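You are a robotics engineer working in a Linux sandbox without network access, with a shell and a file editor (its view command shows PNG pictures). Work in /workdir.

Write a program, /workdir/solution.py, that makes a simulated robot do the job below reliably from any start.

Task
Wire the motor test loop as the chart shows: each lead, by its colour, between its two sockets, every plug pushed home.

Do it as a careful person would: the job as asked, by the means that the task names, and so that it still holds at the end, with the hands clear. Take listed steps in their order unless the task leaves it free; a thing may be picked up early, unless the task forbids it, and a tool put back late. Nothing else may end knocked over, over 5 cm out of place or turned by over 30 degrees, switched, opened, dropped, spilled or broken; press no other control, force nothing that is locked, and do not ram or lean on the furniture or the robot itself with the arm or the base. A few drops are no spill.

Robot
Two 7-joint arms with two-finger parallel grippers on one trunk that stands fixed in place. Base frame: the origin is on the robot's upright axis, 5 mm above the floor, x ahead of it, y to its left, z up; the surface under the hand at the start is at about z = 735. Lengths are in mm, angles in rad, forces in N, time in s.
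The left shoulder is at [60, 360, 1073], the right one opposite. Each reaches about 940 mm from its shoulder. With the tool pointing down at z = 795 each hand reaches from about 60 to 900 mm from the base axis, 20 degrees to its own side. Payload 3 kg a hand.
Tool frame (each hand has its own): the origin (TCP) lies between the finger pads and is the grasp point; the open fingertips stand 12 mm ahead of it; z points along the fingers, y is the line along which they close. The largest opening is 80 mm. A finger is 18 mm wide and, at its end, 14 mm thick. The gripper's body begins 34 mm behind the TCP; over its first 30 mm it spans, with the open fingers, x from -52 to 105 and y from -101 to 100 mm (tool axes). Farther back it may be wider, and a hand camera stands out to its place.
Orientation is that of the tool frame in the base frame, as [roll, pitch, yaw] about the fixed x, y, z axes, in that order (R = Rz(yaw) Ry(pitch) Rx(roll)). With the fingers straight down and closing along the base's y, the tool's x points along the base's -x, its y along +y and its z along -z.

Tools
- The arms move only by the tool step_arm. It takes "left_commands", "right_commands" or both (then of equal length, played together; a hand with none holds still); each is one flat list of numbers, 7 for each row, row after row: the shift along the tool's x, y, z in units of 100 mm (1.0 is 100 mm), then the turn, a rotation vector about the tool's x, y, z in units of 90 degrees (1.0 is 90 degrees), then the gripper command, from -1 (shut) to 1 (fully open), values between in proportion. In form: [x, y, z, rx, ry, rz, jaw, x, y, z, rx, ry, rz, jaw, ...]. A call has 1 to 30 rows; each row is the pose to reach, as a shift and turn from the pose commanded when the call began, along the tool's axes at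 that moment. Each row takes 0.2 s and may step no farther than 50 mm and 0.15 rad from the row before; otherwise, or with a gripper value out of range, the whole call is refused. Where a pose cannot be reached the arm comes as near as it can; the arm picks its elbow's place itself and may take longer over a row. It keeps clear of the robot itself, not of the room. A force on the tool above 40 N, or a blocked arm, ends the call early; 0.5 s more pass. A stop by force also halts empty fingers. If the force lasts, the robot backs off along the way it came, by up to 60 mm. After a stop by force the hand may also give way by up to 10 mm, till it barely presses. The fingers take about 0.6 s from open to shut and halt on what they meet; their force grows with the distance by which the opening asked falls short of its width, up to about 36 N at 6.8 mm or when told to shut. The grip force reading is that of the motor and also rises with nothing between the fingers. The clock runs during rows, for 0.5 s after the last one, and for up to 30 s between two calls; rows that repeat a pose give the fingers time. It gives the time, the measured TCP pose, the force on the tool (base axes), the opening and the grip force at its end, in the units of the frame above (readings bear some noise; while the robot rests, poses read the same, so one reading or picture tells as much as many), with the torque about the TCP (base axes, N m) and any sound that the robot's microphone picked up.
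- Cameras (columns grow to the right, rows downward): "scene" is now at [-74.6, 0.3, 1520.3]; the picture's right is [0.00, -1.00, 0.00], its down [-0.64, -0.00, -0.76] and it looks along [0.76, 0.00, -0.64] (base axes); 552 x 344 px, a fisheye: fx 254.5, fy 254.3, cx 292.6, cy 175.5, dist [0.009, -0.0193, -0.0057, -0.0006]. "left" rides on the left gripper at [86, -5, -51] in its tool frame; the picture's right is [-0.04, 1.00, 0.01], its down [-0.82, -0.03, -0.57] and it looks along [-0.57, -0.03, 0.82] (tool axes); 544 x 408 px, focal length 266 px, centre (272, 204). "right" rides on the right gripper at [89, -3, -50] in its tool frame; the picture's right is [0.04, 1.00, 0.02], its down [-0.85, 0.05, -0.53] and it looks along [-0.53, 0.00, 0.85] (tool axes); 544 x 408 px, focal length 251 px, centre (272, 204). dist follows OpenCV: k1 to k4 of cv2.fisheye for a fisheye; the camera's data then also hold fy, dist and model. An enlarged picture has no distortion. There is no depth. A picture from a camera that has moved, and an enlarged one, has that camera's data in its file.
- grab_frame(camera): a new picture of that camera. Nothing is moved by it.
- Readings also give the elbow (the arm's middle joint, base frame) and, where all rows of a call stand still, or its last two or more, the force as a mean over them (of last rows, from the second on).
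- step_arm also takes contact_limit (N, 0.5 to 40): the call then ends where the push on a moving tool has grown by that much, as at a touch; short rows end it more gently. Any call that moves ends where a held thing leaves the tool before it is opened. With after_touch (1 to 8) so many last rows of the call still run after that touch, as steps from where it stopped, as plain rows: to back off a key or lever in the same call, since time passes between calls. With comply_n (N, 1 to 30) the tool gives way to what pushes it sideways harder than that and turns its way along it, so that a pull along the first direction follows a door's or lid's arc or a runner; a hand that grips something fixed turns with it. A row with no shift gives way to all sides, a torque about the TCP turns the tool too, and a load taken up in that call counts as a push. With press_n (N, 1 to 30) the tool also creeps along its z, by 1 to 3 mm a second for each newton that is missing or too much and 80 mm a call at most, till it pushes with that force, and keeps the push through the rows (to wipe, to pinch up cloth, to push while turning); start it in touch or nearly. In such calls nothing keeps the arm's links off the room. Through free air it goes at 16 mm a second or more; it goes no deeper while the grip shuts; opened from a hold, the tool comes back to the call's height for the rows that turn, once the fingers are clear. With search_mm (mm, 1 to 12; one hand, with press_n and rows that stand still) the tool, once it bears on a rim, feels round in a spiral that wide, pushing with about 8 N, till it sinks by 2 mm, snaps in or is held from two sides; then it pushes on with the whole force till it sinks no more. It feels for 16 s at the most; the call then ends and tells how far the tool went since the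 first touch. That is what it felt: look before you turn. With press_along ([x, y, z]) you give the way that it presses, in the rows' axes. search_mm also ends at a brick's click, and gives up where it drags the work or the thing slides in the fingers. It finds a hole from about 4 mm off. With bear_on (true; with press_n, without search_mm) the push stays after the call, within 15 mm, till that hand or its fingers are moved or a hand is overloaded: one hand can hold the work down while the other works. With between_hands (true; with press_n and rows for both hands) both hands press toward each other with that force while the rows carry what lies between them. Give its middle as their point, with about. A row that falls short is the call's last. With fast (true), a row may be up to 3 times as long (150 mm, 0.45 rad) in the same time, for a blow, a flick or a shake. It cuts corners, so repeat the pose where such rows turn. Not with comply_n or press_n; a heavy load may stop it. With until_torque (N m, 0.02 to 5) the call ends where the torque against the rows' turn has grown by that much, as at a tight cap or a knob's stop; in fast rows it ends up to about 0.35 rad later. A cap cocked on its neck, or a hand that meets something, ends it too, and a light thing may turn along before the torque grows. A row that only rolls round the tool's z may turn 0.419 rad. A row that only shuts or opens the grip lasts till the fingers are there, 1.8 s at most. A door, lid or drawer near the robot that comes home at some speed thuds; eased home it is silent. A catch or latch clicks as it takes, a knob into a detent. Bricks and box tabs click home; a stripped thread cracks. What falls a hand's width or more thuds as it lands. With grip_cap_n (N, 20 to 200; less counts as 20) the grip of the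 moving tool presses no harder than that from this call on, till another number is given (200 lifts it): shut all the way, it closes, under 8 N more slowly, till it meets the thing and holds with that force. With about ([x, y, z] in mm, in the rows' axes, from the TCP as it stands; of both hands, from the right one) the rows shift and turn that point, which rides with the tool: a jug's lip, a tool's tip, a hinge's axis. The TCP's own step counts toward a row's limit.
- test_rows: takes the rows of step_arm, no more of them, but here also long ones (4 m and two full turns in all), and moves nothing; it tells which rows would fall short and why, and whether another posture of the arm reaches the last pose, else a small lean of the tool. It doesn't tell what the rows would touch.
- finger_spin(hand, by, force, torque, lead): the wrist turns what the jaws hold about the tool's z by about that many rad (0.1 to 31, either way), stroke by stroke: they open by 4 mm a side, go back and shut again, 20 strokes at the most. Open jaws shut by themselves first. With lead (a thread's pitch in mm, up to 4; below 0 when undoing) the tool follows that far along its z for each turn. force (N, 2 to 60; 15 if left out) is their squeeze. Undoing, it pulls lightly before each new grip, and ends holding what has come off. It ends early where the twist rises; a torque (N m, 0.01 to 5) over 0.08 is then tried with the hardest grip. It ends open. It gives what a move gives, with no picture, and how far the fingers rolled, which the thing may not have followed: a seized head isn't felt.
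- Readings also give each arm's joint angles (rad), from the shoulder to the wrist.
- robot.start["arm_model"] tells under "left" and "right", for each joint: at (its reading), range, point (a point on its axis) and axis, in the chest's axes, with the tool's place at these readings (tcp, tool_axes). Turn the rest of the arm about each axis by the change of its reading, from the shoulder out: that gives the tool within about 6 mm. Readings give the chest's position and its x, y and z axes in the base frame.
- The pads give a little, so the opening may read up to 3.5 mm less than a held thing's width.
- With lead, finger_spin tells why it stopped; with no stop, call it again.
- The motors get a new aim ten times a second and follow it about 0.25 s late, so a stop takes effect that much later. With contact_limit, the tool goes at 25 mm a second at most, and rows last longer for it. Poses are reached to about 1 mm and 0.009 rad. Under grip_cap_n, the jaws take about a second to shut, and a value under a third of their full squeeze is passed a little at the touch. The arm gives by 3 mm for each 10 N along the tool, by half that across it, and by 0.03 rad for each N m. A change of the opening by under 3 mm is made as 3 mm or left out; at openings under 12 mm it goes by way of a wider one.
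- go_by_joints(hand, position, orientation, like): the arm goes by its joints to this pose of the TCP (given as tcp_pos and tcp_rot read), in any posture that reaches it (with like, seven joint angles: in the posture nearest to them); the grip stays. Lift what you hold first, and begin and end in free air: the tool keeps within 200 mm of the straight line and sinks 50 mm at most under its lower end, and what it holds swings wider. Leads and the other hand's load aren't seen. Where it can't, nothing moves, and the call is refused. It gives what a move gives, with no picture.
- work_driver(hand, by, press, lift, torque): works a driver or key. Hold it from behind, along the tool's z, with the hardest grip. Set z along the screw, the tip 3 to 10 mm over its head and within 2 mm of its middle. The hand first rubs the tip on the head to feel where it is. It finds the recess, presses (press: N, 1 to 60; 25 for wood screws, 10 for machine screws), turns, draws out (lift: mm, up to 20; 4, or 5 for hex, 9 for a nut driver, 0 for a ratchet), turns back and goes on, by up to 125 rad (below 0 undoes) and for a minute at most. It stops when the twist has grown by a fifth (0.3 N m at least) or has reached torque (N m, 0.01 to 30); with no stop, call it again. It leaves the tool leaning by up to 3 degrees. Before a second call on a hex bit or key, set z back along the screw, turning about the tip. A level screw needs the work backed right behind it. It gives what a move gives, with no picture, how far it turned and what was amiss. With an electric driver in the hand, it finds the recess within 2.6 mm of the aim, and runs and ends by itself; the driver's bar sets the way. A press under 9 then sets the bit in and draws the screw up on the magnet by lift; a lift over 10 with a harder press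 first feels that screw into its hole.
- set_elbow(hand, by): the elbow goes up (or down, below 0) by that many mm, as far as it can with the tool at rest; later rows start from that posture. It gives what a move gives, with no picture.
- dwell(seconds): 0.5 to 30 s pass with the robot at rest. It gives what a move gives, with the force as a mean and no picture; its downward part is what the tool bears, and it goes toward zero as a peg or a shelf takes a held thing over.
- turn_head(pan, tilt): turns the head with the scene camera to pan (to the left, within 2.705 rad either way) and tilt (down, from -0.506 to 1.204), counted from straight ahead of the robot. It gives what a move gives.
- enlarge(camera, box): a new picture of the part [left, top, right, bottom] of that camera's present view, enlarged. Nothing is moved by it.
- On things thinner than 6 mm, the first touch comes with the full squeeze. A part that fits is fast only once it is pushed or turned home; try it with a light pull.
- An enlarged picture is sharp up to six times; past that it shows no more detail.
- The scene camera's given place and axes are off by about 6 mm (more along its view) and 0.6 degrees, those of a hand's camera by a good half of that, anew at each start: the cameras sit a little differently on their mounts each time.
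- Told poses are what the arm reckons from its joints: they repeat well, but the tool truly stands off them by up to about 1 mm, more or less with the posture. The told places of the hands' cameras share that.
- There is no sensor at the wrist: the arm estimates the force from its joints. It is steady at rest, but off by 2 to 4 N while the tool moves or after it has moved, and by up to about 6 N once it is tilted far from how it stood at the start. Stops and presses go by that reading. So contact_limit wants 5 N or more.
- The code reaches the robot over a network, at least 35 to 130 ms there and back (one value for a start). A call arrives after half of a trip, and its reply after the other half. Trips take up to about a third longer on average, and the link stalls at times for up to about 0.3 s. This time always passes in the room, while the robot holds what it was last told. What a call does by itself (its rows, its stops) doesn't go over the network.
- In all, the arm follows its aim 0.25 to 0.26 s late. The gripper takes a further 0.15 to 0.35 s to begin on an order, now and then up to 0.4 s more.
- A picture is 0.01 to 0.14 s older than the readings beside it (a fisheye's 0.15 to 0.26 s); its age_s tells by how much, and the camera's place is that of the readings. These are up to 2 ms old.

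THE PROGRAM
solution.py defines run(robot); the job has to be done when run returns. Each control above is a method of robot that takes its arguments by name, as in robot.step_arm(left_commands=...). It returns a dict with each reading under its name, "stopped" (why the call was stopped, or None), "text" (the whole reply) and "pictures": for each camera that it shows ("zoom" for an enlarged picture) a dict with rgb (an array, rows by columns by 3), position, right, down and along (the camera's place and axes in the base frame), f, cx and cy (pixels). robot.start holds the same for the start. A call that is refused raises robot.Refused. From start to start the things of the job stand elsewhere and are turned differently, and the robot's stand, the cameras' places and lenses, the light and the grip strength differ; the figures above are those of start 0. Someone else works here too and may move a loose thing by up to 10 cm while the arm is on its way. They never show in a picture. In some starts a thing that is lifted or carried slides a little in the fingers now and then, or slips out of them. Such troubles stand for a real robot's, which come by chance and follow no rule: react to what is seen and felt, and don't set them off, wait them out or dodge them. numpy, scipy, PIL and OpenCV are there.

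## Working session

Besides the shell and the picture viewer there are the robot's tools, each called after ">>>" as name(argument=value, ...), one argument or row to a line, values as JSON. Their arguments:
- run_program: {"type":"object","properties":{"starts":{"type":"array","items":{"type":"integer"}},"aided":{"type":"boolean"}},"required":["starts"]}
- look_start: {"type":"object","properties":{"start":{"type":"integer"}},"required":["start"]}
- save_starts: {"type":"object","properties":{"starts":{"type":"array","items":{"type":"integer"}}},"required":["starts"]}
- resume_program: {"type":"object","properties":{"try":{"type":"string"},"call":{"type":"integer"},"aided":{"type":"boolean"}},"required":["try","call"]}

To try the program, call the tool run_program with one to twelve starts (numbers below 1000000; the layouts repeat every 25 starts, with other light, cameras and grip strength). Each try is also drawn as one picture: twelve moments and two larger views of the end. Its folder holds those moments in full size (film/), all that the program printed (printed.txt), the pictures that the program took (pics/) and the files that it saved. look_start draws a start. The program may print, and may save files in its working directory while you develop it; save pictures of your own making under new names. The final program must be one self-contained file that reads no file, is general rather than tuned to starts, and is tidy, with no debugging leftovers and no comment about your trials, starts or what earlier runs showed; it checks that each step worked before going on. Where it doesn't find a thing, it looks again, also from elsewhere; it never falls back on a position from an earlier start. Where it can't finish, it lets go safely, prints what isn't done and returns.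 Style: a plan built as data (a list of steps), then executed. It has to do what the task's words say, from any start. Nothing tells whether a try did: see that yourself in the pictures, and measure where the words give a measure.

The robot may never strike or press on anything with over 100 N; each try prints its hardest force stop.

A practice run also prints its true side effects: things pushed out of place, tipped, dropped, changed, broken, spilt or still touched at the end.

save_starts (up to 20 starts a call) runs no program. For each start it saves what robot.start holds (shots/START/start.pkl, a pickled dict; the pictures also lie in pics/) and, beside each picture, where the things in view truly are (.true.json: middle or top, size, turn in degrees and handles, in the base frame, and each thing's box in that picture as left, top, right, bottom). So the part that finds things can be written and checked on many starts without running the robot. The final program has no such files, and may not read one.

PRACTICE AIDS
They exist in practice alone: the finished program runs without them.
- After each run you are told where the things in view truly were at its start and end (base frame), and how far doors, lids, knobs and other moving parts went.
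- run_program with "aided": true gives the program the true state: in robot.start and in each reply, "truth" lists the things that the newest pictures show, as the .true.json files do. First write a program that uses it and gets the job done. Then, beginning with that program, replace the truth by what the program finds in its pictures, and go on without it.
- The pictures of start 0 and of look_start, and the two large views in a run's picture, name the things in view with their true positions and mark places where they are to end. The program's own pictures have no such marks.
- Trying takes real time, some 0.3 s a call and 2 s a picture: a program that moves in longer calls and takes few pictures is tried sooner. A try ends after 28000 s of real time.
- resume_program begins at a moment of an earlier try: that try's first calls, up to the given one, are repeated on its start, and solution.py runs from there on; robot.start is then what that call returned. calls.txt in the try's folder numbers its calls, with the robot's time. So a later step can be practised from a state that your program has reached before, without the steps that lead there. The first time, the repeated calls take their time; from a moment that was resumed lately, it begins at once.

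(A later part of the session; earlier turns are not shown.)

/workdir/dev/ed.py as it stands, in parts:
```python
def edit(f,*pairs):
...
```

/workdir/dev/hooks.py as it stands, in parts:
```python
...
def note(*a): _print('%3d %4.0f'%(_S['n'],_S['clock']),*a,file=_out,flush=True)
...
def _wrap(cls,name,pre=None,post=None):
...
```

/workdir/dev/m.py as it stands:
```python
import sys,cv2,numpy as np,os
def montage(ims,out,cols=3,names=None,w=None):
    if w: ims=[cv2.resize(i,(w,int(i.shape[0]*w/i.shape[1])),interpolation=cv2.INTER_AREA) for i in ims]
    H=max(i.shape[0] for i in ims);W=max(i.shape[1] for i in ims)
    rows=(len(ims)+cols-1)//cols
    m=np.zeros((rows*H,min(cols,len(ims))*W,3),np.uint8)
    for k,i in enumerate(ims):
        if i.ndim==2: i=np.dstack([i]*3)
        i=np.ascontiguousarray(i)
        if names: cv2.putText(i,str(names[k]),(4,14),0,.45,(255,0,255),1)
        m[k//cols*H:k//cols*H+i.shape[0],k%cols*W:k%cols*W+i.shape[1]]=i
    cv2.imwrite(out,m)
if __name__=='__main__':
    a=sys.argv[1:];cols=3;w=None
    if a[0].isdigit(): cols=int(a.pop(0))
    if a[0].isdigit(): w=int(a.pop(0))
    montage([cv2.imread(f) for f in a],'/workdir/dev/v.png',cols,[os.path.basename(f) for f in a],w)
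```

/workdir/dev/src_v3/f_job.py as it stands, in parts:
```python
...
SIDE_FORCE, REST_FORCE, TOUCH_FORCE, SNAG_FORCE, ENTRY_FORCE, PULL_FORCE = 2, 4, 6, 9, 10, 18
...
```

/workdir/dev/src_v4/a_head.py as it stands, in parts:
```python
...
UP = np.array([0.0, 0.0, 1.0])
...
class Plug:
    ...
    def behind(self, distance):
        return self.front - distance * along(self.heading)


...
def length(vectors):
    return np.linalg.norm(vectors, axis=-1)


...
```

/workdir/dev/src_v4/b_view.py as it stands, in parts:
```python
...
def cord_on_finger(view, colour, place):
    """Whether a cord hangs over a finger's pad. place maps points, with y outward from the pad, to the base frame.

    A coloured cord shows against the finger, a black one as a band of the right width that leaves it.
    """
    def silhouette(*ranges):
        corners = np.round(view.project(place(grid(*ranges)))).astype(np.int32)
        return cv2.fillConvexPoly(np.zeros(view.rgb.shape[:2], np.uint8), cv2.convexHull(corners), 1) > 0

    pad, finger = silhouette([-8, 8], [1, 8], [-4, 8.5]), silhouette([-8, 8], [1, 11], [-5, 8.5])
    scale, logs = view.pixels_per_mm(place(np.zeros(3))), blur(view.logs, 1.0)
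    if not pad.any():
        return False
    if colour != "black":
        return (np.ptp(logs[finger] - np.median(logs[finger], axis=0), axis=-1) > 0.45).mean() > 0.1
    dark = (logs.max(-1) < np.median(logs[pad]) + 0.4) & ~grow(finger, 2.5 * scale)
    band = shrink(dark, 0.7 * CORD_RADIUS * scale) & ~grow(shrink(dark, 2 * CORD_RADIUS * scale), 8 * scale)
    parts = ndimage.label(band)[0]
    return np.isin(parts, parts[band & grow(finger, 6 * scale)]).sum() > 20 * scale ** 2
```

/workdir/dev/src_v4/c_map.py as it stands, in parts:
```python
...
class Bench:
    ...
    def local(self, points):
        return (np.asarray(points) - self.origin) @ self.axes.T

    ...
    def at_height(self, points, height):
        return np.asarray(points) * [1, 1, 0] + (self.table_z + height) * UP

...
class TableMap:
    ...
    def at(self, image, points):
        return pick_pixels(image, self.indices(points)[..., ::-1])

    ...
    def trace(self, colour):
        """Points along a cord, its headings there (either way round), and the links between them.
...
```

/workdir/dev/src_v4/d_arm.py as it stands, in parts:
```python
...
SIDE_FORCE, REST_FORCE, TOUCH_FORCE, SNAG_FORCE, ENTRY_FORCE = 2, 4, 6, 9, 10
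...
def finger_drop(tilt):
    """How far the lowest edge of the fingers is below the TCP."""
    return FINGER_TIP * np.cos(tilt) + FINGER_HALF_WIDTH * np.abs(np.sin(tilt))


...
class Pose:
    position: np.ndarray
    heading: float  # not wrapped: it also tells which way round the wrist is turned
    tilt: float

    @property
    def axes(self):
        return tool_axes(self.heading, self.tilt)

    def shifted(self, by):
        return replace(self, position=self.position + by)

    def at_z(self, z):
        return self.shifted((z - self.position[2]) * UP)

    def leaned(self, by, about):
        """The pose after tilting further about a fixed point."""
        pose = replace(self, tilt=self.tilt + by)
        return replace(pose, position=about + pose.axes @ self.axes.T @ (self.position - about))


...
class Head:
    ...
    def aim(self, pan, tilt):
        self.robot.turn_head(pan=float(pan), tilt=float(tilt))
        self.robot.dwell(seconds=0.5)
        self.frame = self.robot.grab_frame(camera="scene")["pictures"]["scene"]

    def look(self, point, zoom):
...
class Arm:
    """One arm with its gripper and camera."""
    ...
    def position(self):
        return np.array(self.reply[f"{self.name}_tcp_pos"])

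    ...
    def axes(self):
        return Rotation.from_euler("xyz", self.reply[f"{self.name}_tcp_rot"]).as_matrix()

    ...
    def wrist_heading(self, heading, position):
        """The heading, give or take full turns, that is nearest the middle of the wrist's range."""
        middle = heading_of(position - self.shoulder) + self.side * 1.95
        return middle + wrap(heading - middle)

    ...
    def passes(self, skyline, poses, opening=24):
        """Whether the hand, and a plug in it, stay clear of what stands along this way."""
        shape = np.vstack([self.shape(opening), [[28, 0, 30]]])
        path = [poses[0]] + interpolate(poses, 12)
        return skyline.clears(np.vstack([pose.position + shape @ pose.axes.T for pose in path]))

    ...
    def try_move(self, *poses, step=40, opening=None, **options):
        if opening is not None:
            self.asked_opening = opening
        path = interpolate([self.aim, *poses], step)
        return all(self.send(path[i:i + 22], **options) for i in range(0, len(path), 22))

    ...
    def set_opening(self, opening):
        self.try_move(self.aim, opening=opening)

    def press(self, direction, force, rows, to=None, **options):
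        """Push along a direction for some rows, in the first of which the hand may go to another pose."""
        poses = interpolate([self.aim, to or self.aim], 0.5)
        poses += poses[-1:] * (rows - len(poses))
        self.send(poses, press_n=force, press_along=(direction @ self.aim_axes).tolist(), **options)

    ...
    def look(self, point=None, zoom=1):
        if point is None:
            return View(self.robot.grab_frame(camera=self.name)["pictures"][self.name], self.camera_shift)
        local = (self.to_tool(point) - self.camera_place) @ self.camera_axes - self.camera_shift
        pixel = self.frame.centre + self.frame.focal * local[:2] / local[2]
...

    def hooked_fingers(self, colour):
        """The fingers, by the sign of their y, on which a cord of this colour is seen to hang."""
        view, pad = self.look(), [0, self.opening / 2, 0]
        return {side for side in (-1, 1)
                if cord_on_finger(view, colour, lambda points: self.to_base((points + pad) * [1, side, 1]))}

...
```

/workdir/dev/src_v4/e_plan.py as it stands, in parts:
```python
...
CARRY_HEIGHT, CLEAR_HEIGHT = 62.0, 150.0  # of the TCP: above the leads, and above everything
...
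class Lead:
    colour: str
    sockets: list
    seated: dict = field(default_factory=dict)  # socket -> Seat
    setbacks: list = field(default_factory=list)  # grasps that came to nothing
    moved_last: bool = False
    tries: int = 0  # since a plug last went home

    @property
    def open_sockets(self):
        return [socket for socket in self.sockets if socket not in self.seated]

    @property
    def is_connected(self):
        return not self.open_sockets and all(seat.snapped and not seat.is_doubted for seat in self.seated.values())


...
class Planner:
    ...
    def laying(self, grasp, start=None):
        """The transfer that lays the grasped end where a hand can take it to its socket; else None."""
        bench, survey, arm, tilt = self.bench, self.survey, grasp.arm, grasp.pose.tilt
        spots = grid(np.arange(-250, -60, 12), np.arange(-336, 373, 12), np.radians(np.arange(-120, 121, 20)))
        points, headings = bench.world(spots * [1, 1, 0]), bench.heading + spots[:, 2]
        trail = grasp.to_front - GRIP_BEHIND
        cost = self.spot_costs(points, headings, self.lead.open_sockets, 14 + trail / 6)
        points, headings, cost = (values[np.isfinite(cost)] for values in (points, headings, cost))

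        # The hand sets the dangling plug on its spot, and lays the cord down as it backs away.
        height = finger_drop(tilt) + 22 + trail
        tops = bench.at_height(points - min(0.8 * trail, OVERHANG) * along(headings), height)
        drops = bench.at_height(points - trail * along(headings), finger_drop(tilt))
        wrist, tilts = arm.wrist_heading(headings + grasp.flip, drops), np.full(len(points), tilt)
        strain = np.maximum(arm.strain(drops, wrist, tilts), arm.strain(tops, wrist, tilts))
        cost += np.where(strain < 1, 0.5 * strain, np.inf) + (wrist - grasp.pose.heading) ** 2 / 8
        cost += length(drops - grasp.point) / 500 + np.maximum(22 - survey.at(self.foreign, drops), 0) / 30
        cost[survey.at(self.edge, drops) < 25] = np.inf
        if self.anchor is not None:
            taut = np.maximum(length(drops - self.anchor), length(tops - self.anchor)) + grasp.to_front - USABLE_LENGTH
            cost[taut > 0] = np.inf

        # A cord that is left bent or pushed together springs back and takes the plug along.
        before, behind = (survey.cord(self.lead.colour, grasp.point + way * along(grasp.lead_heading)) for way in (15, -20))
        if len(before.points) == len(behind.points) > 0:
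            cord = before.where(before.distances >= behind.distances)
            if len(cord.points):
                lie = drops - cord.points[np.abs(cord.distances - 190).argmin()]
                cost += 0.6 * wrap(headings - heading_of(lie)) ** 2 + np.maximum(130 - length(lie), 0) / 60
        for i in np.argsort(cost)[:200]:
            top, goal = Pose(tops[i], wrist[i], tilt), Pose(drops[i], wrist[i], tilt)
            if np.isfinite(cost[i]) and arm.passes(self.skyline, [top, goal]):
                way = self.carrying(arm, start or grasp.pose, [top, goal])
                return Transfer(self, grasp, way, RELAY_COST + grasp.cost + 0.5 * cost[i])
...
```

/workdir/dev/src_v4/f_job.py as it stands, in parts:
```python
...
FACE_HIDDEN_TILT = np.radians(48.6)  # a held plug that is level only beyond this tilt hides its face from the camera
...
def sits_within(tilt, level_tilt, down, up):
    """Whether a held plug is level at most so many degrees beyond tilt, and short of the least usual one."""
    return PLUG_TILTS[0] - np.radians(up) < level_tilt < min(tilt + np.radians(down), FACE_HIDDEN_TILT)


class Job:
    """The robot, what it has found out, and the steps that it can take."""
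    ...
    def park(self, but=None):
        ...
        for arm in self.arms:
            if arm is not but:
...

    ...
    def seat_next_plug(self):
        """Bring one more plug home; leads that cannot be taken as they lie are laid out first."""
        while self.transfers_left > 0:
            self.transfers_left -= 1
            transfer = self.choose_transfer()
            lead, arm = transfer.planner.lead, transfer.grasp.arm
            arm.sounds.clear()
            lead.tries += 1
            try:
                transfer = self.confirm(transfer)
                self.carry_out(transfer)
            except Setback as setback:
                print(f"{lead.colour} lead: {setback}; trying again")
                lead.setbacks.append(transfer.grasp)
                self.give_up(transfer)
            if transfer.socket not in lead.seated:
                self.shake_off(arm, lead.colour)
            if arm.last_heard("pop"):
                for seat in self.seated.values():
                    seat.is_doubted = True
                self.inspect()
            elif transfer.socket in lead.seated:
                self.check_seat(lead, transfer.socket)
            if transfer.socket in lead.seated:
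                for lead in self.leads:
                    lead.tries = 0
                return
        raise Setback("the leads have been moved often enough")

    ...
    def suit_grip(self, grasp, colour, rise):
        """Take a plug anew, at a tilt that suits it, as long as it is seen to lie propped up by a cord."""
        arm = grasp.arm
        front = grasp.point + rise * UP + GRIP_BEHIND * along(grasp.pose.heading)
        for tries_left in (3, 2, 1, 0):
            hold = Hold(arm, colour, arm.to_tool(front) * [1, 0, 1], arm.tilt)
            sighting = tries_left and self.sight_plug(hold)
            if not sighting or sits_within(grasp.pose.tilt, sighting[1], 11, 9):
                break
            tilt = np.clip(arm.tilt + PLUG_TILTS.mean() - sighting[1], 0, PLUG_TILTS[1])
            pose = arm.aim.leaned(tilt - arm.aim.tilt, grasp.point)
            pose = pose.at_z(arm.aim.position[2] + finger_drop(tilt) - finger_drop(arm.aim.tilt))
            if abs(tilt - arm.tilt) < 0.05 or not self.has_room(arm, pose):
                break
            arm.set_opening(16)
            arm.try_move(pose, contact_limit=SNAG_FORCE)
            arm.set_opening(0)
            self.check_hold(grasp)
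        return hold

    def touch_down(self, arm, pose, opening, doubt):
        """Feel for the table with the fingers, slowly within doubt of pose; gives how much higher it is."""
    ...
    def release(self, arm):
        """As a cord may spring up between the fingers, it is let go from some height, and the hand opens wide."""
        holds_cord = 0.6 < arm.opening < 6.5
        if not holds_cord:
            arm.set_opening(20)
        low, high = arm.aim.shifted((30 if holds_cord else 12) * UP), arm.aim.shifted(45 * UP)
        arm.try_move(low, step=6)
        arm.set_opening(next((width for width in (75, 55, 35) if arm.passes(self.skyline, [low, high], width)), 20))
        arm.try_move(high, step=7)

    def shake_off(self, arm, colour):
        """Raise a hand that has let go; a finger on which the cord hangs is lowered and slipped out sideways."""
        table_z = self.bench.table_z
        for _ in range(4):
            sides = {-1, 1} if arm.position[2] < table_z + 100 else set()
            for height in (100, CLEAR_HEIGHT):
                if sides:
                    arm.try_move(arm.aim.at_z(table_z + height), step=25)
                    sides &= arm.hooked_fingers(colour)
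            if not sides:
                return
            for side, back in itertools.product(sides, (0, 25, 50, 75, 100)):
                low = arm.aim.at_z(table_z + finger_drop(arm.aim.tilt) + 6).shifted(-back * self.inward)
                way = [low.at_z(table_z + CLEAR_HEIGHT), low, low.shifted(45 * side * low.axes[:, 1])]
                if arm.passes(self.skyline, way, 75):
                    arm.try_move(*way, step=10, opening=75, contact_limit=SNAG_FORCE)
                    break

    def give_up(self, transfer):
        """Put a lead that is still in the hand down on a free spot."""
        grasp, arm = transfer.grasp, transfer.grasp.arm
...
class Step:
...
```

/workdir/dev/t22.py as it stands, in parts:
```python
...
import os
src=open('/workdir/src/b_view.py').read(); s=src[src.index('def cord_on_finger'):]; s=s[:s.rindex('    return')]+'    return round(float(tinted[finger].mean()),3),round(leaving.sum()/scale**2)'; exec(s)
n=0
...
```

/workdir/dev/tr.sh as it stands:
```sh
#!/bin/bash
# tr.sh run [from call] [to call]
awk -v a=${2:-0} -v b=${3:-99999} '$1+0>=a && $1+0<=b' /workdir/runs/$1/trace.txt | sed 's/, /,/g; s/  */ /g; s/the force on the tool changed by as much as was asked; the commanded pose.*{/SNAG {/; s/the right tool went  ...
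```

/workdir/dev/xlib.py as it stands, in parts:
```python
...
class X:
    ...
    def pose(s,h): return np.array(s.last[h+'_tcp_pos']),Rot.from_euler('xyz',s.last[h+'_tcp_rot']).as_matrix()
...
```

View /workdir/dev/v.png

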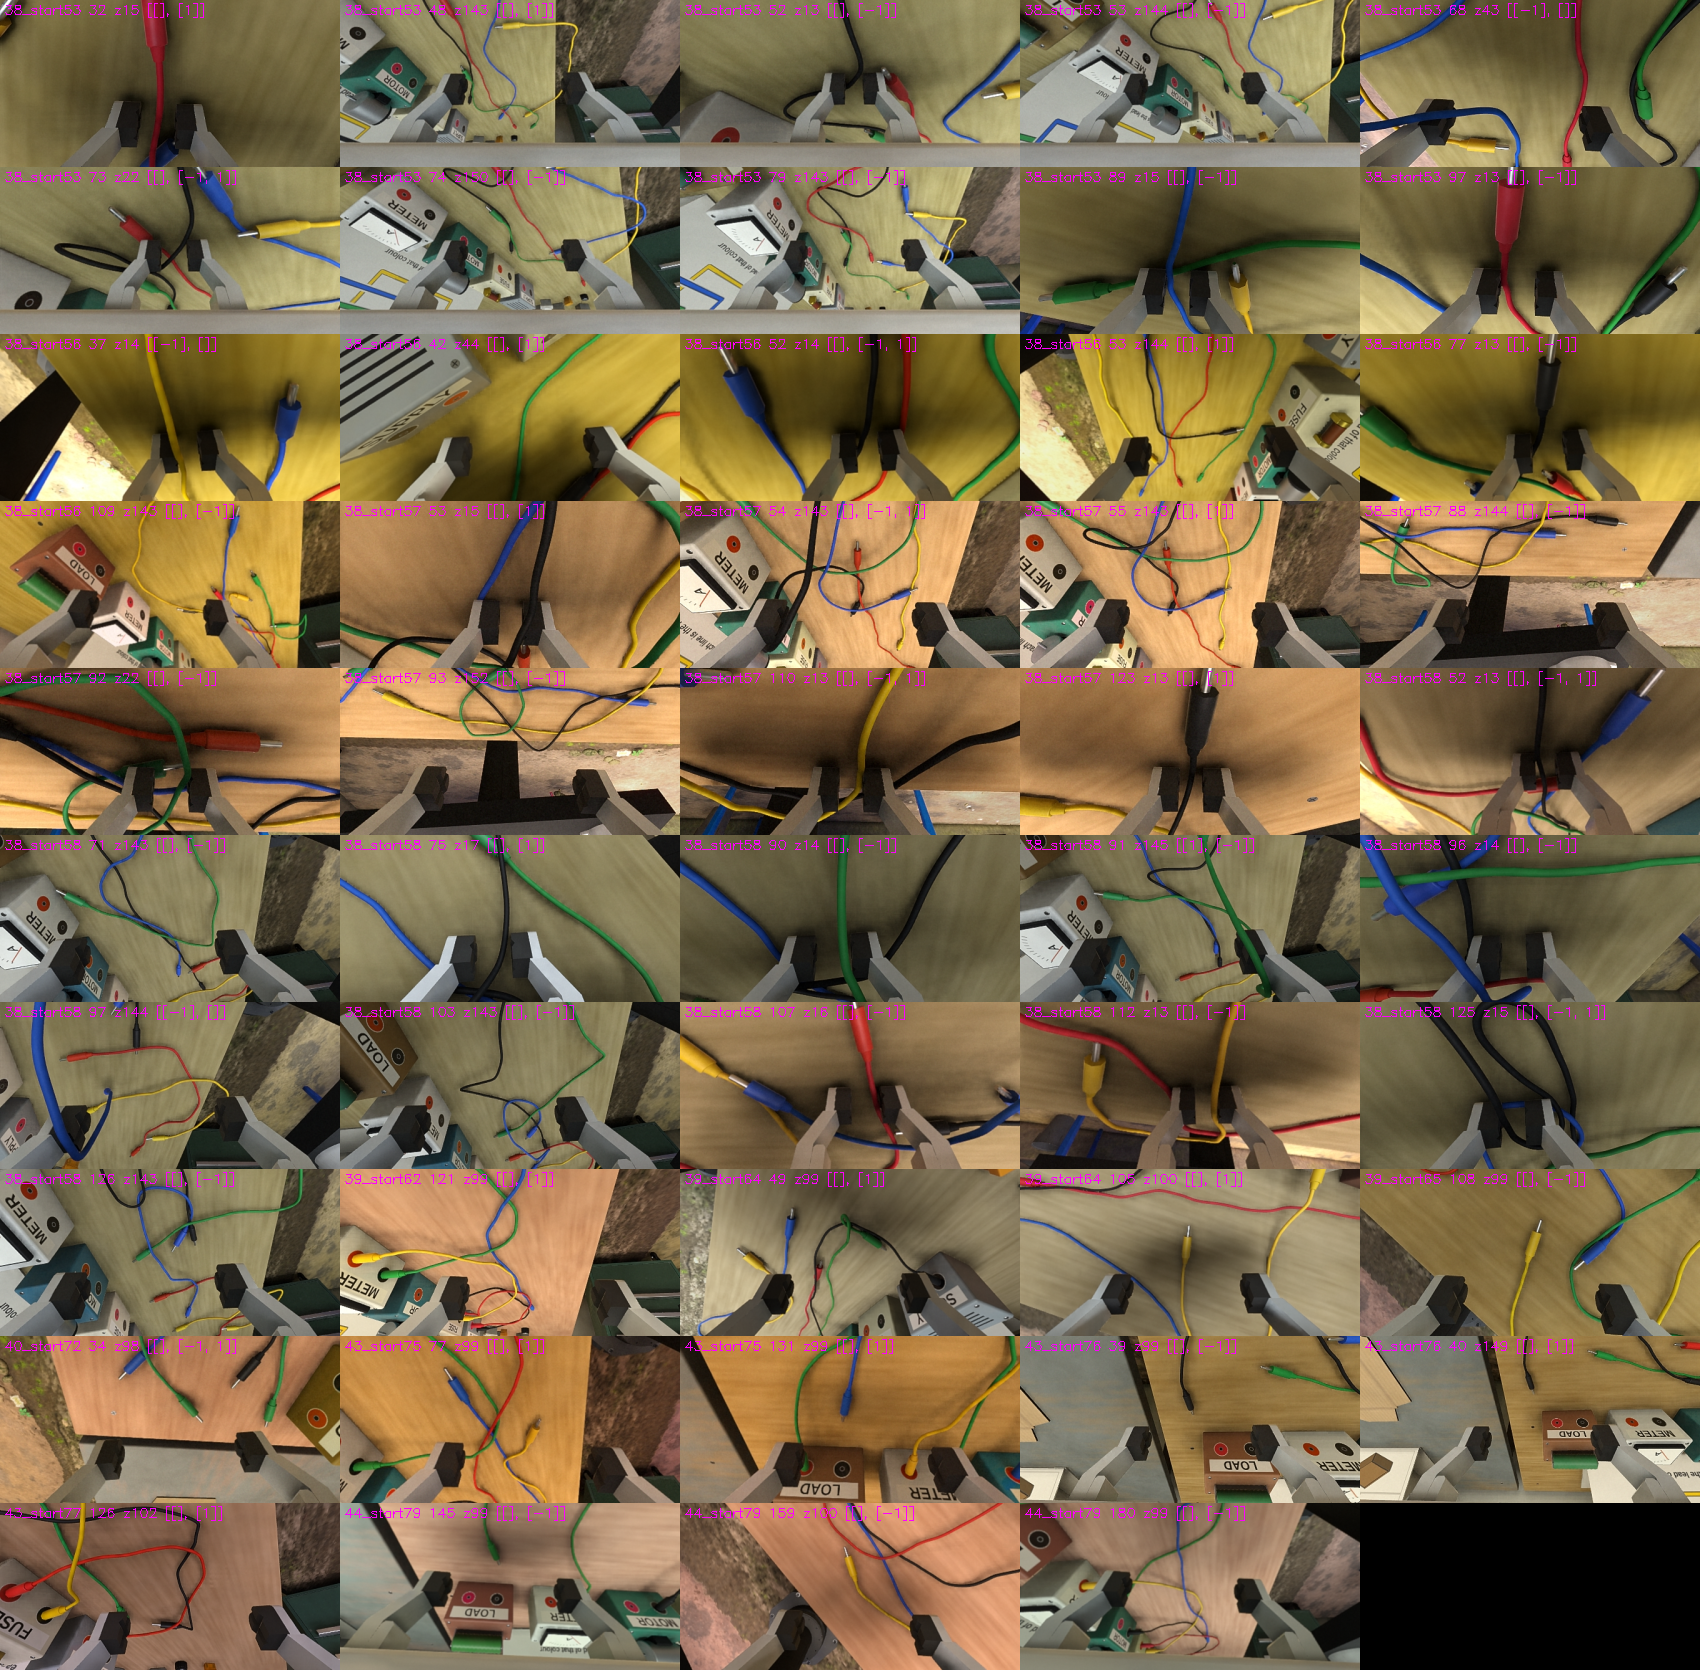

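```bash
cd /workdir && python3 - <<'E'
exec(open('dev/ed.py').read())
edit('src/b_view.py',
'''    A coloured cord shows against the finger, a black one as a band of the right width that leaves it.
''','''    Any coloured cord shows against the finger. Where colour is black, a dark band of the right width
    that leaves the finger counts too.
''',
'''    if colour != "black":
        return (np.ptp(logs[finger] - np.median(logs[finger], axis=0), axis=-1) > 0.45).mean() > 0.1
''','''    is_tinted = (np.ptp(logs[finger] - np.median(logs[finger], axis=0), axis=-1) > 0.45).mean() > 0.1
    if is_tinted or colour != "black":
        return is_tinted
''')
edit('src/e_plan.py',
'''    moved_last: bool = False
''','''    taken_at: list = field(default_factory=list)  # where, since one of its plugs last went home
    moved_last: bool = False
''',
'''        """The transfer that lays the grasped end where a hand can take it to its socket; else None."""
        bench, survey, arm, tilt = self.bench, self.survey, grasp.arm, grasp.pose.tilt
''','''        """The transfer that lays the grasped end where a hand can take it to its socket; else None.

        start is the hand's pose if it has carried the lead off already.
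        """
        bench, survey, arm, tilt = self.bench, self.survey, grasp.arm, grasp.pose.tilt
        start = start or grasp.pose
''',
'''(wrist - grasp.pose.heading) ** 2 / 8
        cost += length(drops - grasp.point) / 500 + np.maximum(22 - survey.at(self.foreign, drops), 0) / 30
''','''(wrist - start.heading) ** 2 / 8
        cost += length(drops - start.position) / 500 + np.maximum(22 - survey.at(self.foreign, drops), 0) / 30
        cost += sum(0.7 * (length(points - earlier) < 90) for earlier in self.lead.taken_at)
''',
'''        if len(before.points) == len(behind.points) > 0:
''','''        if start is grasp.pose and len(before.points) == len(behind.points) > 0:
''')
edit('src/f_job.py',
'''< level_tilt < min(tilt + np.radians(down), FACE_HIDDEN_TILT)
''','''< level_tilt < tilt + np.radians(down)
''',
'''            if not sighting or sits_within(grasp.pose.tilt, sighting[1], 11, 9):
''','''            if not sighting or (sits_within(grasp.pose.tilt, sighting[1], 11, 9) and sighting[1] < FACE_HIDDEN_TILT):
''',
'''            if transfer.socket not in lead.seated:
                self.shake_off(arm, lead.colour)
''','''            if transfer.socket not in lead.seated:
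                lead.taken_at.append(transfer.grasp.point)
                self.shake_off(arm, lead.colour)
                self.park()
''',
'''                for lead in self.leads:
                    lead.tries = 0
                return
''','''                lead.taken_at.clear()
                for other in self.leads:
                    other.tries = 0
                return
''',
('    def shake_off(self','            for side, back in itertools'),
'''    def shake_off(self, arm, colour):
        """Gently raise a hand that has let go, and narrow it so that a loop round both fingers drops.

        A finger on which a cord hangs is lowered and slipped out sideways.
        """
        def rise(height):
            return arm.try_move(arm.aim.at_z(table_z + height), step=5, contact_limit=SNAG_FORCE)

        table_z = self.bench.table_z
        for _ in range(4):
            if arm.position[2] > table_z + 100:
                return
            rise(100)
            sides = arm.hooked_fingers(colour)
            if sides and rise(CLEAR_HEIGHT):
                sides &= arm.hooked_fingers(colour)
            arm.set_opening(min(arm.asked_opening, 20))
            if not sides and rise(CLEAR_HEIGHT):
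                return
''',
'itertools.product(sides, (0, 25, 50, 75, 100))','itertools.product(sides or (-1, 1), (0, 25, 50, 75, 100))')
E
sed -n '/def shake_off/,/def give_up/p' src/f_job.py; awk 'length>125' src/*.py | wc -l; dev/build.sh
```

```text
    def shake_off(self, arm, colour):
        """Gently raise a hand that has let go, and narrow it so that a loop round both fingers drops.

        A finger on which a cord hangs is lowered and slipped out sideways.
        """
        def rise(height):
            return arm.try_move(arm.aim.at_z(table_z + height), step=5, contact_limit=SNAG_FORCE)

        table_z = self.bench.table_z
        for _ in range(4):
            if arm.position[2] > table_z + 100:
                return
            rise(100)
            sides = arm.hooked_fingers(colour)
            if sides and rise(CLEAR_HEIGHT):
                sides &= arm.hooked_fingers(colour)
            arm.set_opening(min(arm.asked_opening, 20))
            if not sides and rise(CLEAR_HEIGHT):
                return
            for side, back in itertools.product(sides or (-1, 1), (0, 25, 50, 75, 100)):
                low = arm.aim.at_z(table_z + finger_drop(arm.aim.tilt) + 6).shifted(-back * self.inward)
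                way = [low.at_z(table_z + CLEAR_HEIGHT), low, low.shifted(45 * side * low.axes[:, 1])]
                if arm.passes(self.skyline, way, 75):
                    arm.try_move(*way, step=10, opening=75, contact_limit=SNAG_FORCE)
                    break

    def give_up(self, transfer):
4
2005 solution.py
```

```bash
cd /workdir && python3 - <<'E'
exec(open('dev/ed.py').read())
edit('src/d_arm.py',
'''    @property
    def is_shut(self):''','''    @property
    def force(self):
        return np.array(self.reply[f"{self.name}_wrist_force"])

    @property
    def is_shut(self):''',
'''    def press(self, direction''','''    def spread(self, openings):
        """Open the hand by stages; it goes back to the first if a finger comes up against something."""
        self.set_opening(openings[0])
        unloaded = self.force
        for opening in openings[1:]:
            self.set_opening(opening)
            if length(self.force - unloaded) > REST_FORCE:
                self.set_opening(openings[0])
                return

    def press(self, direction''',
'''on which a cord of this colour is seen to hang."""''','''on which a cord hangs after a lead of this colour was let go."""''')
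edit('src/f_job.py',
'''        arm.try_move(low, step=6)
        arm.set_opening(next((width for width in (75, 55, 35) if arm.passes(self.skyline, [low, high], width)), 20))
        arm.try_move(high, step=7)
''','''        arm.try_move(low, step=5, contact_limit=SNAG_FORCE)
        arm.spread([20] + [width for width in range(30, 76, 9) if arm.passes(self.skyline, [low, high], width)])
        arm.try_move(high, step=5, contact_limit=SNAG_FORCE)
''',
'way = [low.at_z(table_z + CLEAR_HEIGHT), low,','way = [low.at_z(arm.aim.position[2]), low,')
E
cat >> dev/hooks.py <<'E'
_wrap(Arm,'spread',None,lambda a,r,o:a.asked_opening<o[-1] and note('   SPREAD BACK',a.opening,a.force))
_wrap(Arm,'hooked_fingers',None,lambda a,r,c:r and note('   HOOKED p%d'%_S['pic'],r))
E
cat > dev/e61.py <<'E'
# drag a seated loop taut with the fingers, then let go as after a relay
def _loops(j):
    lead=[l for l in j.leads if not l.open_sockets][0]
    for tilt,slack,aside in((0,4,0),(30,12,60),(30,0,-50),(-15,20,0)):
        s=j.survey();b=j.bench;P=s.trace(lead.colour)[0];apex=P[b.local(P)[:,0].argmin()]
        arm=j.arms[int(apex[1]<0)];t=np.radians(tilt);p=b.at_height(apex+32*j.inward,finger_drop(t))
        pose=Pose(p,arm.wrist_heading(b.heading+arm.side*np.pi/2,p),t)
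        j.touch_down(arm,pose,0,3)
        arm.try_move(arm.aim.shifted(0.7*UP),step=1)
        arm.try_move(arm.aim.shifted(-70*j.inward+aside*b.axes[1]),step=1.5,contact_limit=6)
        arm.try_move(arm.aim.shifted((slack+3)*j.inward),step=3)
        note('TAUT',b.local(arm.position),arm.force); arm.look()
        so=Arm.set_opening
        Arm.set_opening=lambda a,o:(so(a,o),note('   open',o,a.opening,a.force))
        arm.spread([20,30,39,48,57,66,75]); Arm.set_opening=so
        j.shake_off(arm,'black'); note('END p%d'%_S['pic'],b.local(arm.position),arm.force); j.park()
def wiring_plan(job): return [Step('a',Job.seat_next_plug)]*2+[Step('b',_loops)]
WIRING_ROUNDS=1
E
dev/build.sh dev/e61.py
```

```text
2039 solution.py
```

>>> run_program(
  starts=[102,92],
  aided=true,
)

```text
start 102: the program ran to its end; ended at 438 s after 260 calls; force stops 0; side effects: tl yellow lead a on the floor; tl yellow lead b on the floor; picture: runs/052_start102/film.png
truly, at the start (base frame, mm): red test lead middle [698.0, -26.0, 737.0]; red plug middle [705.0, 203.0, 739.0], turned -20.0 degrees; red plug middle [591.0, -221.0, 738.0], turned 133.0 degrees; yellow test lead middle [542.0, -65.0, 735.0]; yellow plug middle [528.0, 155.0, 739.0], turned 14.0 degrees; yellow plug middle [482.0, -286.0, 739.0], turned -56.0 degrees; green test lead middle [668.0, -122.0, 737.0]; green plug middle [756.0, 102.0, 738.0], turned -21.0 degrees; green plug middle [556.0, -322.0, 739.0], turned 149.0 degrees; blue test lead middle [562.0, -111.0, 735.0]; blue plug middle [625.0, 120.0, 739.0], turned 131.0 degrees; blue plug middle [523.0, -343.0, 739.0], turned 116.0 degrees; black test lead middle [635.0, -117.0, 736.0]; black plug middle [663.0, 97.0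, 739.0], turned -175.0 degrees; black plug middle [619.0, -331.0, 738.0], turned -43.0 degrees
truly, at the end (base frame, mm): red test lead middle [626.0, 129.0, 743.0]; red plug middle [642.0, 15.0, 741.0], turned 171.0 degrees; red plug middle [805.0, 99.0, 767.0], turned 91.0 degrees; yellow test lead middle [362.0, -247.0, -4.0]; yellow plug middle [373.0, -481.0, -1.0], turned 6.0 degrees; green test lead middle [629.0, -108.0, 737.0]; green plug middle [720.0, 93.0, 739.0], turned -61.0 degrees; green plug middle [557.0, -320.0, 739.0], turned 147.0 degrees; blue test lead middle [565.0, -110.0, 735.0]; blue plug middle [627.0, 124.0, 739.0], turned -11.0 degrees; blue plug middle [523.0, -345.0, 739.0], turned 144.0 degrees; black test lead middle [629.0, -111.0, 736.0]; black plug middle [664.0, 111.0, 739.0], turned 173.0 degrees; black plug middle [620.0, -337.0, 739.0], turned -25.0 degrees; orange fuse link middle [744.0, 367.0, 745.0], turned -134.0 degrees; brown spares box lid flap middle [541.0, -687.0, 735.0], turned to 0.0 degrees (shut 90.0, open 0.0)
truly, parts that move: brown spares box lid flap turns from 90 (shut) to 0 (open) degrees: 0 at the start, 0 to 0 on the way, 0 at the end
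Not done: the yellow, green, blue, black lead(s).

start 92: the program ran to its end; ended at 551 s after 305 calls; force stops 0; side effects: tl yellow lead a on the floor; tl yellow lead b on the floor; tl yellow lead b was dropped, not set down; picture: runs/052_start92/film.png
truly, at the start (base frame, mm): red test lead middle [666.0, 154.0, 747.0]; red plug middle [631.0, 340.0, 749.0], turned -104.0 degrees; red plug middle [639.0, -54.0, 749.0], turned -138.0 degrees; yellow test lead middle [566.0, 141.0, 746.0]; yellow plug middle [506.0, 344.0, 749.0], turned 59.0 degrees; yellow plug middle [545.0, -82.0, 749.0], turned -146.0 degrees; green test lead middle [744.0, 231.0, 746.0]; green plug middle [663.0, 455.0, 749.0], turned 30.0 degrees; green plug middle [781.0, -9.0, 749.0], turned -170.0 degrees; blue test lead middle [674.0, 107.0, 746.0]; blue plug middle [583.0, 327.0, 749.0], turned 22.0 degrees; blue plug middle [715.0, -109.0, 749.0], turned -26.0 degrees; black test lead middle [727.0, 42.0, 746.0]; black plug middle [658.0, 276.0, 749.0], turned -166.0 degrees; black plug middle [798.0, -190.0, 749.0], turned 22.0 degrees; orange fuse link middle [684.0, 529.0, 757.0], turned -110.0 degrees
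truly, at the end (base frame, mm): red test lead middle [666.0, 158.0, 747.0]; red plug middle [630.0, 343.0, 749.0], turned -98.0 degrees; red plug middle [634.0, -62.0, 749.0], turned -150.0 degrees; yellow test lead middle [395.0, 341.0, 7.0]; yellow plug middle [312.0, 113.0, 9.0], turned -14.0 degrees; green test lead middle [668.0, -76.0, 755.0]; green plug middle [778.0, 19.0, 776.0], turned 97.0 degrees; green plug middle [803.0, -155.0, 776.0], turned 99.0 degrees; blue test lead middle [674.0, 107.0, 746.0]; blue plug middle [583.0, 327.0, 749.0], turned 22.0 degrees; blue plug middle [715.0, -109.0, 749.0], turned -24.0 degrees; black test lead middle [727.0, 42.0, 746.0]; black plug middle [658.0, 276.0, 749.0], turned -168.0 degrees; black plug middle [798.0, -191.0, 749.0], turned -170.0 degrees; orange fuse link middle [684.0, 529.0, 757.0], turned -110.0 degrees; black dimmer knob middle [620.0, 615.0, 751.0], turned -52.0 degrees
truly, parts that move: brown spares box lid flap turns from 90 (shut) to 0 (open) degrees: 0 at the start, 0 to 0 on the way, 0 at the end; brown spares box left lid wing turns from 90 (shut) to 0 (open) degrees: 0 at the start, 0 to 0 on the way, 0 at the end
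Not done: the red, yellow, blue, black lead(s).
```

```bash
cd /workdir && for r in 052_start102 052_start92; do echo $r; dev/tr.sh $r 130 | grep -v -E "insert|push|saw|took" | awk '/ open /{printf "%s:%s%s%s%s ",$4,$6,$7,$8,$9; next}{print}' | cut -c1-330; done; ls runs/052_start102/pics runs/052_start92/pics | grep -E "(left|right).png" | tr '\n' ' '
```

```text
052_start102
133 212 seat p45 1 True -1.0 [[-12,107,33,90],[-11,236,33,90]]
144 230 touch 3.6 op 0.0
148 240 TAUT [-212.2 122. 15.8] [-0.3 2.1 -0.1]
20:[6.81.1-1.5] 30:[8.0.10.2] 39:[6.61.1-0.7] 48:[6.10.60.1] 57:[6.8-0.10.1] 66:[5.8-1.90.4] 75:[5.6-1.10.7] 157 256 reply 2 (left hand): SNAG {'heard': 'pop'} [0.7,0.2,0.0] 75.5
161 263 END p50 [-186.5 128.1 149.6] [ 1.8 -0.1 -1.5]
172 280 touch 3.0 op 0.0
177 296 TAUT [-274.8 205.8 18. ] [-1.6 0. 2.7]
20:[-1.6-0.22.4] 30:[-1.5-0.22.2] 39:[-1.1-0.32.1] 48:[-1.1-0.32.1] 57:[-1.1-0.32.1] 66:[-1.1-0.32.1] 75:[-1.1-0.22.2] 187 307 HOOKED p55 {-1}
189 310 HOOKED p56 {-1}
193 324 HOOKED p57 {-1}
195 327 HOOKED p58 {-1}
201 345 END p59 [-364.2 205.2 150.2] [ 0.9 -1.1 0.2]
212 362 touch 3.1 op 0.0
217 377 TAUT [-301.4 138.1 18.2] [ 2.3 -0.6 0.3]
20:[2.2-0.60.3] 30:[2.3-0.60.2] 39:[2.3-0.50.2] 48:[2.3-0.60.3] 57:[2.2-0.50.3] 66:[2.2-0.60.3] 75:[2.2-0.50.2] 227 388 HOOKED p64 {-1}
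231 394 END p65 [-302.1 138.5 148.9] [ 0.5 -0.8 0. ]
242 411 touch 0.1 op 0.0
245 418 reply {'heard': 'thud,thud'} [-1.9,0.8,-1.2] 0.0
245 418 TAUT [-248. 182.3 14.5] [-1.9 0.8 -1.2]
20:[-1.80.8-1.2] 30:[-1.60.7-1.] 39:[-1.60.8-1.] 48:[-1.61.1-1.] 57:[-1.61.1-1.] 66:[-1.41.1-1.1] 75:[-0.91.1-1.] 257 434 END p70 [-247.7 182.9 149.9] [ 0.6 -0.5 -2.8]
260 438 PRINT Not done: the yellow,green,blue,black lead(s).
260 438 real time 629
052_start92
132 222 seat p40 6 True 0.3 [[-11,-107,32,90],[-210,-252,5,90]]
139 227 == p43 green R at [-218,-247] lead -34 hand -34 tilt 30 op 22 front 19 cost 0.0/0.0 -> socket 9
142 232 do p44 green R at [-219,-248] lead -35 hand -35 tilt 30 op 22 front 19 cost 0.0/0.0 -> socket 9
164 272 seat p48 9 True 0.7 [[-11,-107,32,90],[-11,-283,32,90]]
175 290 touch 10.1 op 0.0
180 303 TAUT [-242.4 -158.3 22.7] [-0.7 -0.9 -2.9]
20:[-0.6-0.9-2.8] 30:[-0.5-0.8-2.8] 39:[-0.5-0.9-2.9] 48:[-0.7-1.-2.8] 57:[-0.6-1.1-3.] 66:[-0.7-0.9-2.8] 75:[-0.7-1.-2.9] 190 316 HOOKED p53 {1}
192 319 HOOKED p54 {1}
196 334 HOOKED p55 {1}
198 337 HOOKED p56 {1}
201 351 reply {'heard': 'thud,thud'} [-0.5,-1.6,-4.9] 75.0
202 351 HOOKED p57 {1}
204 354 HOOKED p58 {1}
208 368 HOOKED p59 {1}
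210 372 HOOKED p60 {1}
212 382 END p60 [-422.1 -158. 19.1] [ 0.5 0.7 -2.9]
223 399 touch 9.8 op 0.0
228 416 TAUT [-234.5 -98.8 25.4] [ 0.1 -0.1 -0.4]
20:[-0.1-0.2-0.3] 30:[-0.1-0.3-0.3] 39:[-0.1-0.2-0.4] 48:[-0.1-0.3-0.4] 57:[0.-0.4-0.4] 66:[-0.1-0.2-0.2] 75:[-0.1-0.2-0.3] 240 433 END p65 [-234.3 -98.8 149.4] [ 0.2 -0.3 -3.7]
251 450 touch 9.7 op 0.0
256 465 TAUT [-246.1 -216.4 25.6] [-1.5 -0.3 -2. ]
20:[-1.4-0.2-1.8] 30:[-1.3-0.3-1.9] 39:[-1.3-0.2-1.9] 48:[-1.3-0.1-1.9] 57:[-1.3-0.4-2.] 66:[-1.4-0.2-2.] 75:[-1.4-0.3-2.] 266 477 HOOKED p70 {1}
268 480 HOOKED p71 {1}
274 499 END p72 [-290.6 -216.5 150.6] [-0.4 0.2 -3.9]
285 516 touch 9.8 op 0.0
290 530 TAUT [-226.9 -162.1 23.8] [-1.1 -0.5 -1.3]
20:[-0.8-1.1-1.5] 30:[-0.9-1.2-1.4] 39:[-0.8-1.1-1.4] 48:[-1.-1.1-1.4] 57:[-1.-1.1-1.5] 66:[-1.-1.1-1.4] 75:[-0.8-1.2-1.5] 302 547 END p77 [-226.9 -162.5 149.9] [-2.5 -1.3 -2.4]
305 551 PRINT Not done: the red,yellow,blue,black lead(s).
305 551 real time 528
000_left.png 000_right.png 177_left.png 188_left.png 210_left.png 220_left.png 222_left.png 227_left.png 229_left.png 234_left.png 254_left.png 264_left.png 266_left.png 284_left.png 294_left.png 000_left.png 000_right.png 116_left.png 213_right.png 222_right.png 225_right.png 229_right.png 232_right.png 236_right.png 238_right.png 243_right.png 245_right.png 266_right.png 276_right.png 296_right.png 305_right.png 308_right.png 312_right.png 332_right.png 342_right.png 
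```

```bash
cd /workdir/runs && A=052_start102/pics B=052_start92/pics && python3 ../dev/m.py 5 340 $A/{177,188,210,220,222,227,229,234,264,266}_left.png $B/{213,222,225,229,232,236,238,243,305,312}_right.png
```

```text
(no output)
```

View /workdir/dev/v.png

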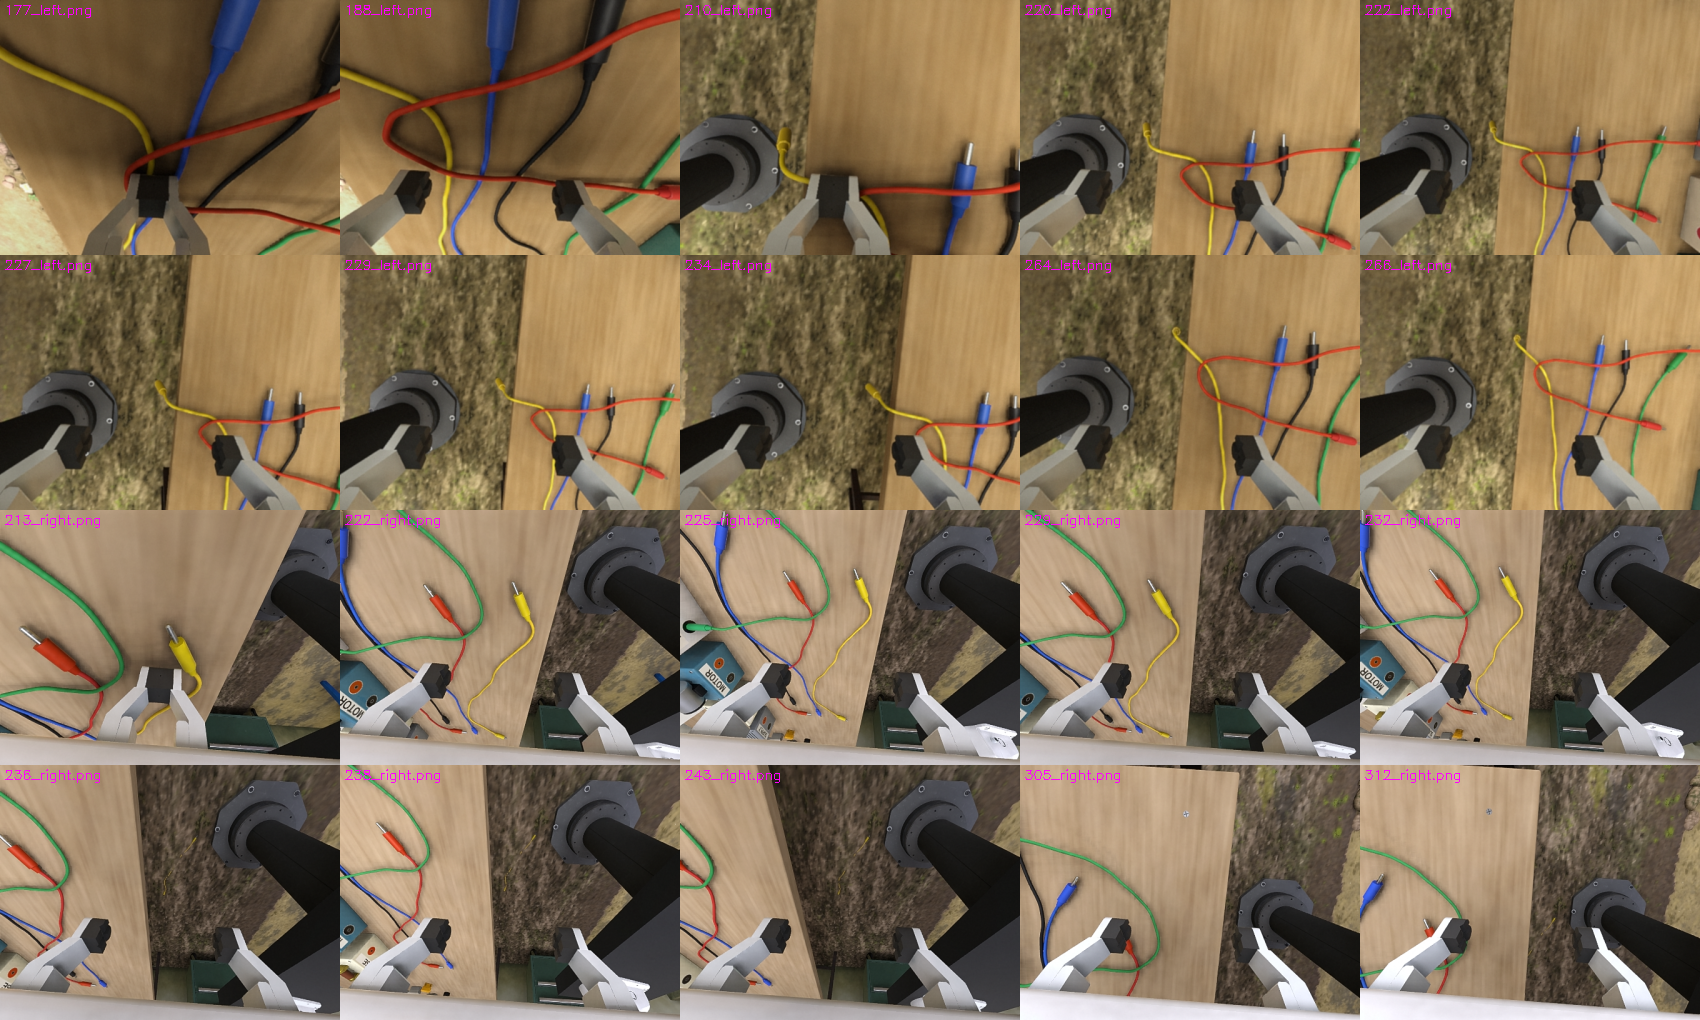

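```bash
cd /workdir && sed -n '/^class Bench/,/^class [^B]/p' src/c_map.py | head -45; grep -n -B1 -A3 "outline" src/c_map.py | sed -n '8,50p'
```

```text
class Bench:
    """The row of boxes. Its own axes run into the sockets, to the left and up from the table."""

    def __init__(self, sockets):
        self.sockets = np.array(sockets)
        self.heading = heading_of(self.sockets[:2].mean(0) - self.sockets[-2:].mean(0)) - np.pi / 2
        self.axes = np.array([along(self.heading), across(self.heading), UP])
        self.origin = self.sockets.mean(0) - SOCKET_HEIGHT * UP
        self.half_length = length(self.sockets[0] - self.sockets[-1]) / 2
        self.outline = None  # corners of the table top, once it has been seen

    @property
    def table_z(self):
        return self.origin[2]

    def local(self, points):
        return (np.asarray(points) - self.origin) @ self.axes.T

    def world(self, points):
        return self.origin + np.asarray(points, float) @ self.axes

    def at_height(self, points, height):
        return np.asarray(points) * [1, 1, 0] + (self.table_z + height) * UP

    def blocks(self):
        """Low and high corners, in the bench's axes, of the boxes and the fittings on them."""
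        blocks = []
        for foot in self.local(self.sockets.reshape(BOXES, 2, 3).mean(1)) * [1, 1, 0]:
            blocks.append((foot + [0, -BOX_WIDTH / 2, 0], foot + [BOX_DEPTH, BOX_WIDTH / 2, BOX_HEIGHT]))
            blocks.append((foot + [10, -42, BOX_HEIGHT], foot + [BOX_DEPTH - 10, 42, BOX_FITTING_HEIGHT]))
        return blocks

    def hulls(self):
        return [self.world(grid(*zip(low, high))) for low, high in self.blocks()]


@dataclass
class Cord:
94:        self.on_table = self.inside([bench.outline]) if bench.outline is not None else np.ones(shape, bool)
95-        shadows = [self.seen_at(hull) for hull in bench.hulls() + list(hulls) if hull[:, 2].min() < self.eye[2] - 20]
96-        free = self.on_table & ~grow(self.inside(shadows), 1.5 / cell)
97-        before = self.inside([bench.world(grid([-250, 0], [-300, 400], [0]))])
--
131-
132:    def table_outline(self):
133-        top = grow(shrink(self.bare, 3 / self.cell), 10 / self.cell)
134-        parts, _ = ndimage.label(shrink(top, 9 / self.cell))
135-        cells = np.argwhere(parts == np.bincount(parts.ravel())[1:].argmax() + 1)
```

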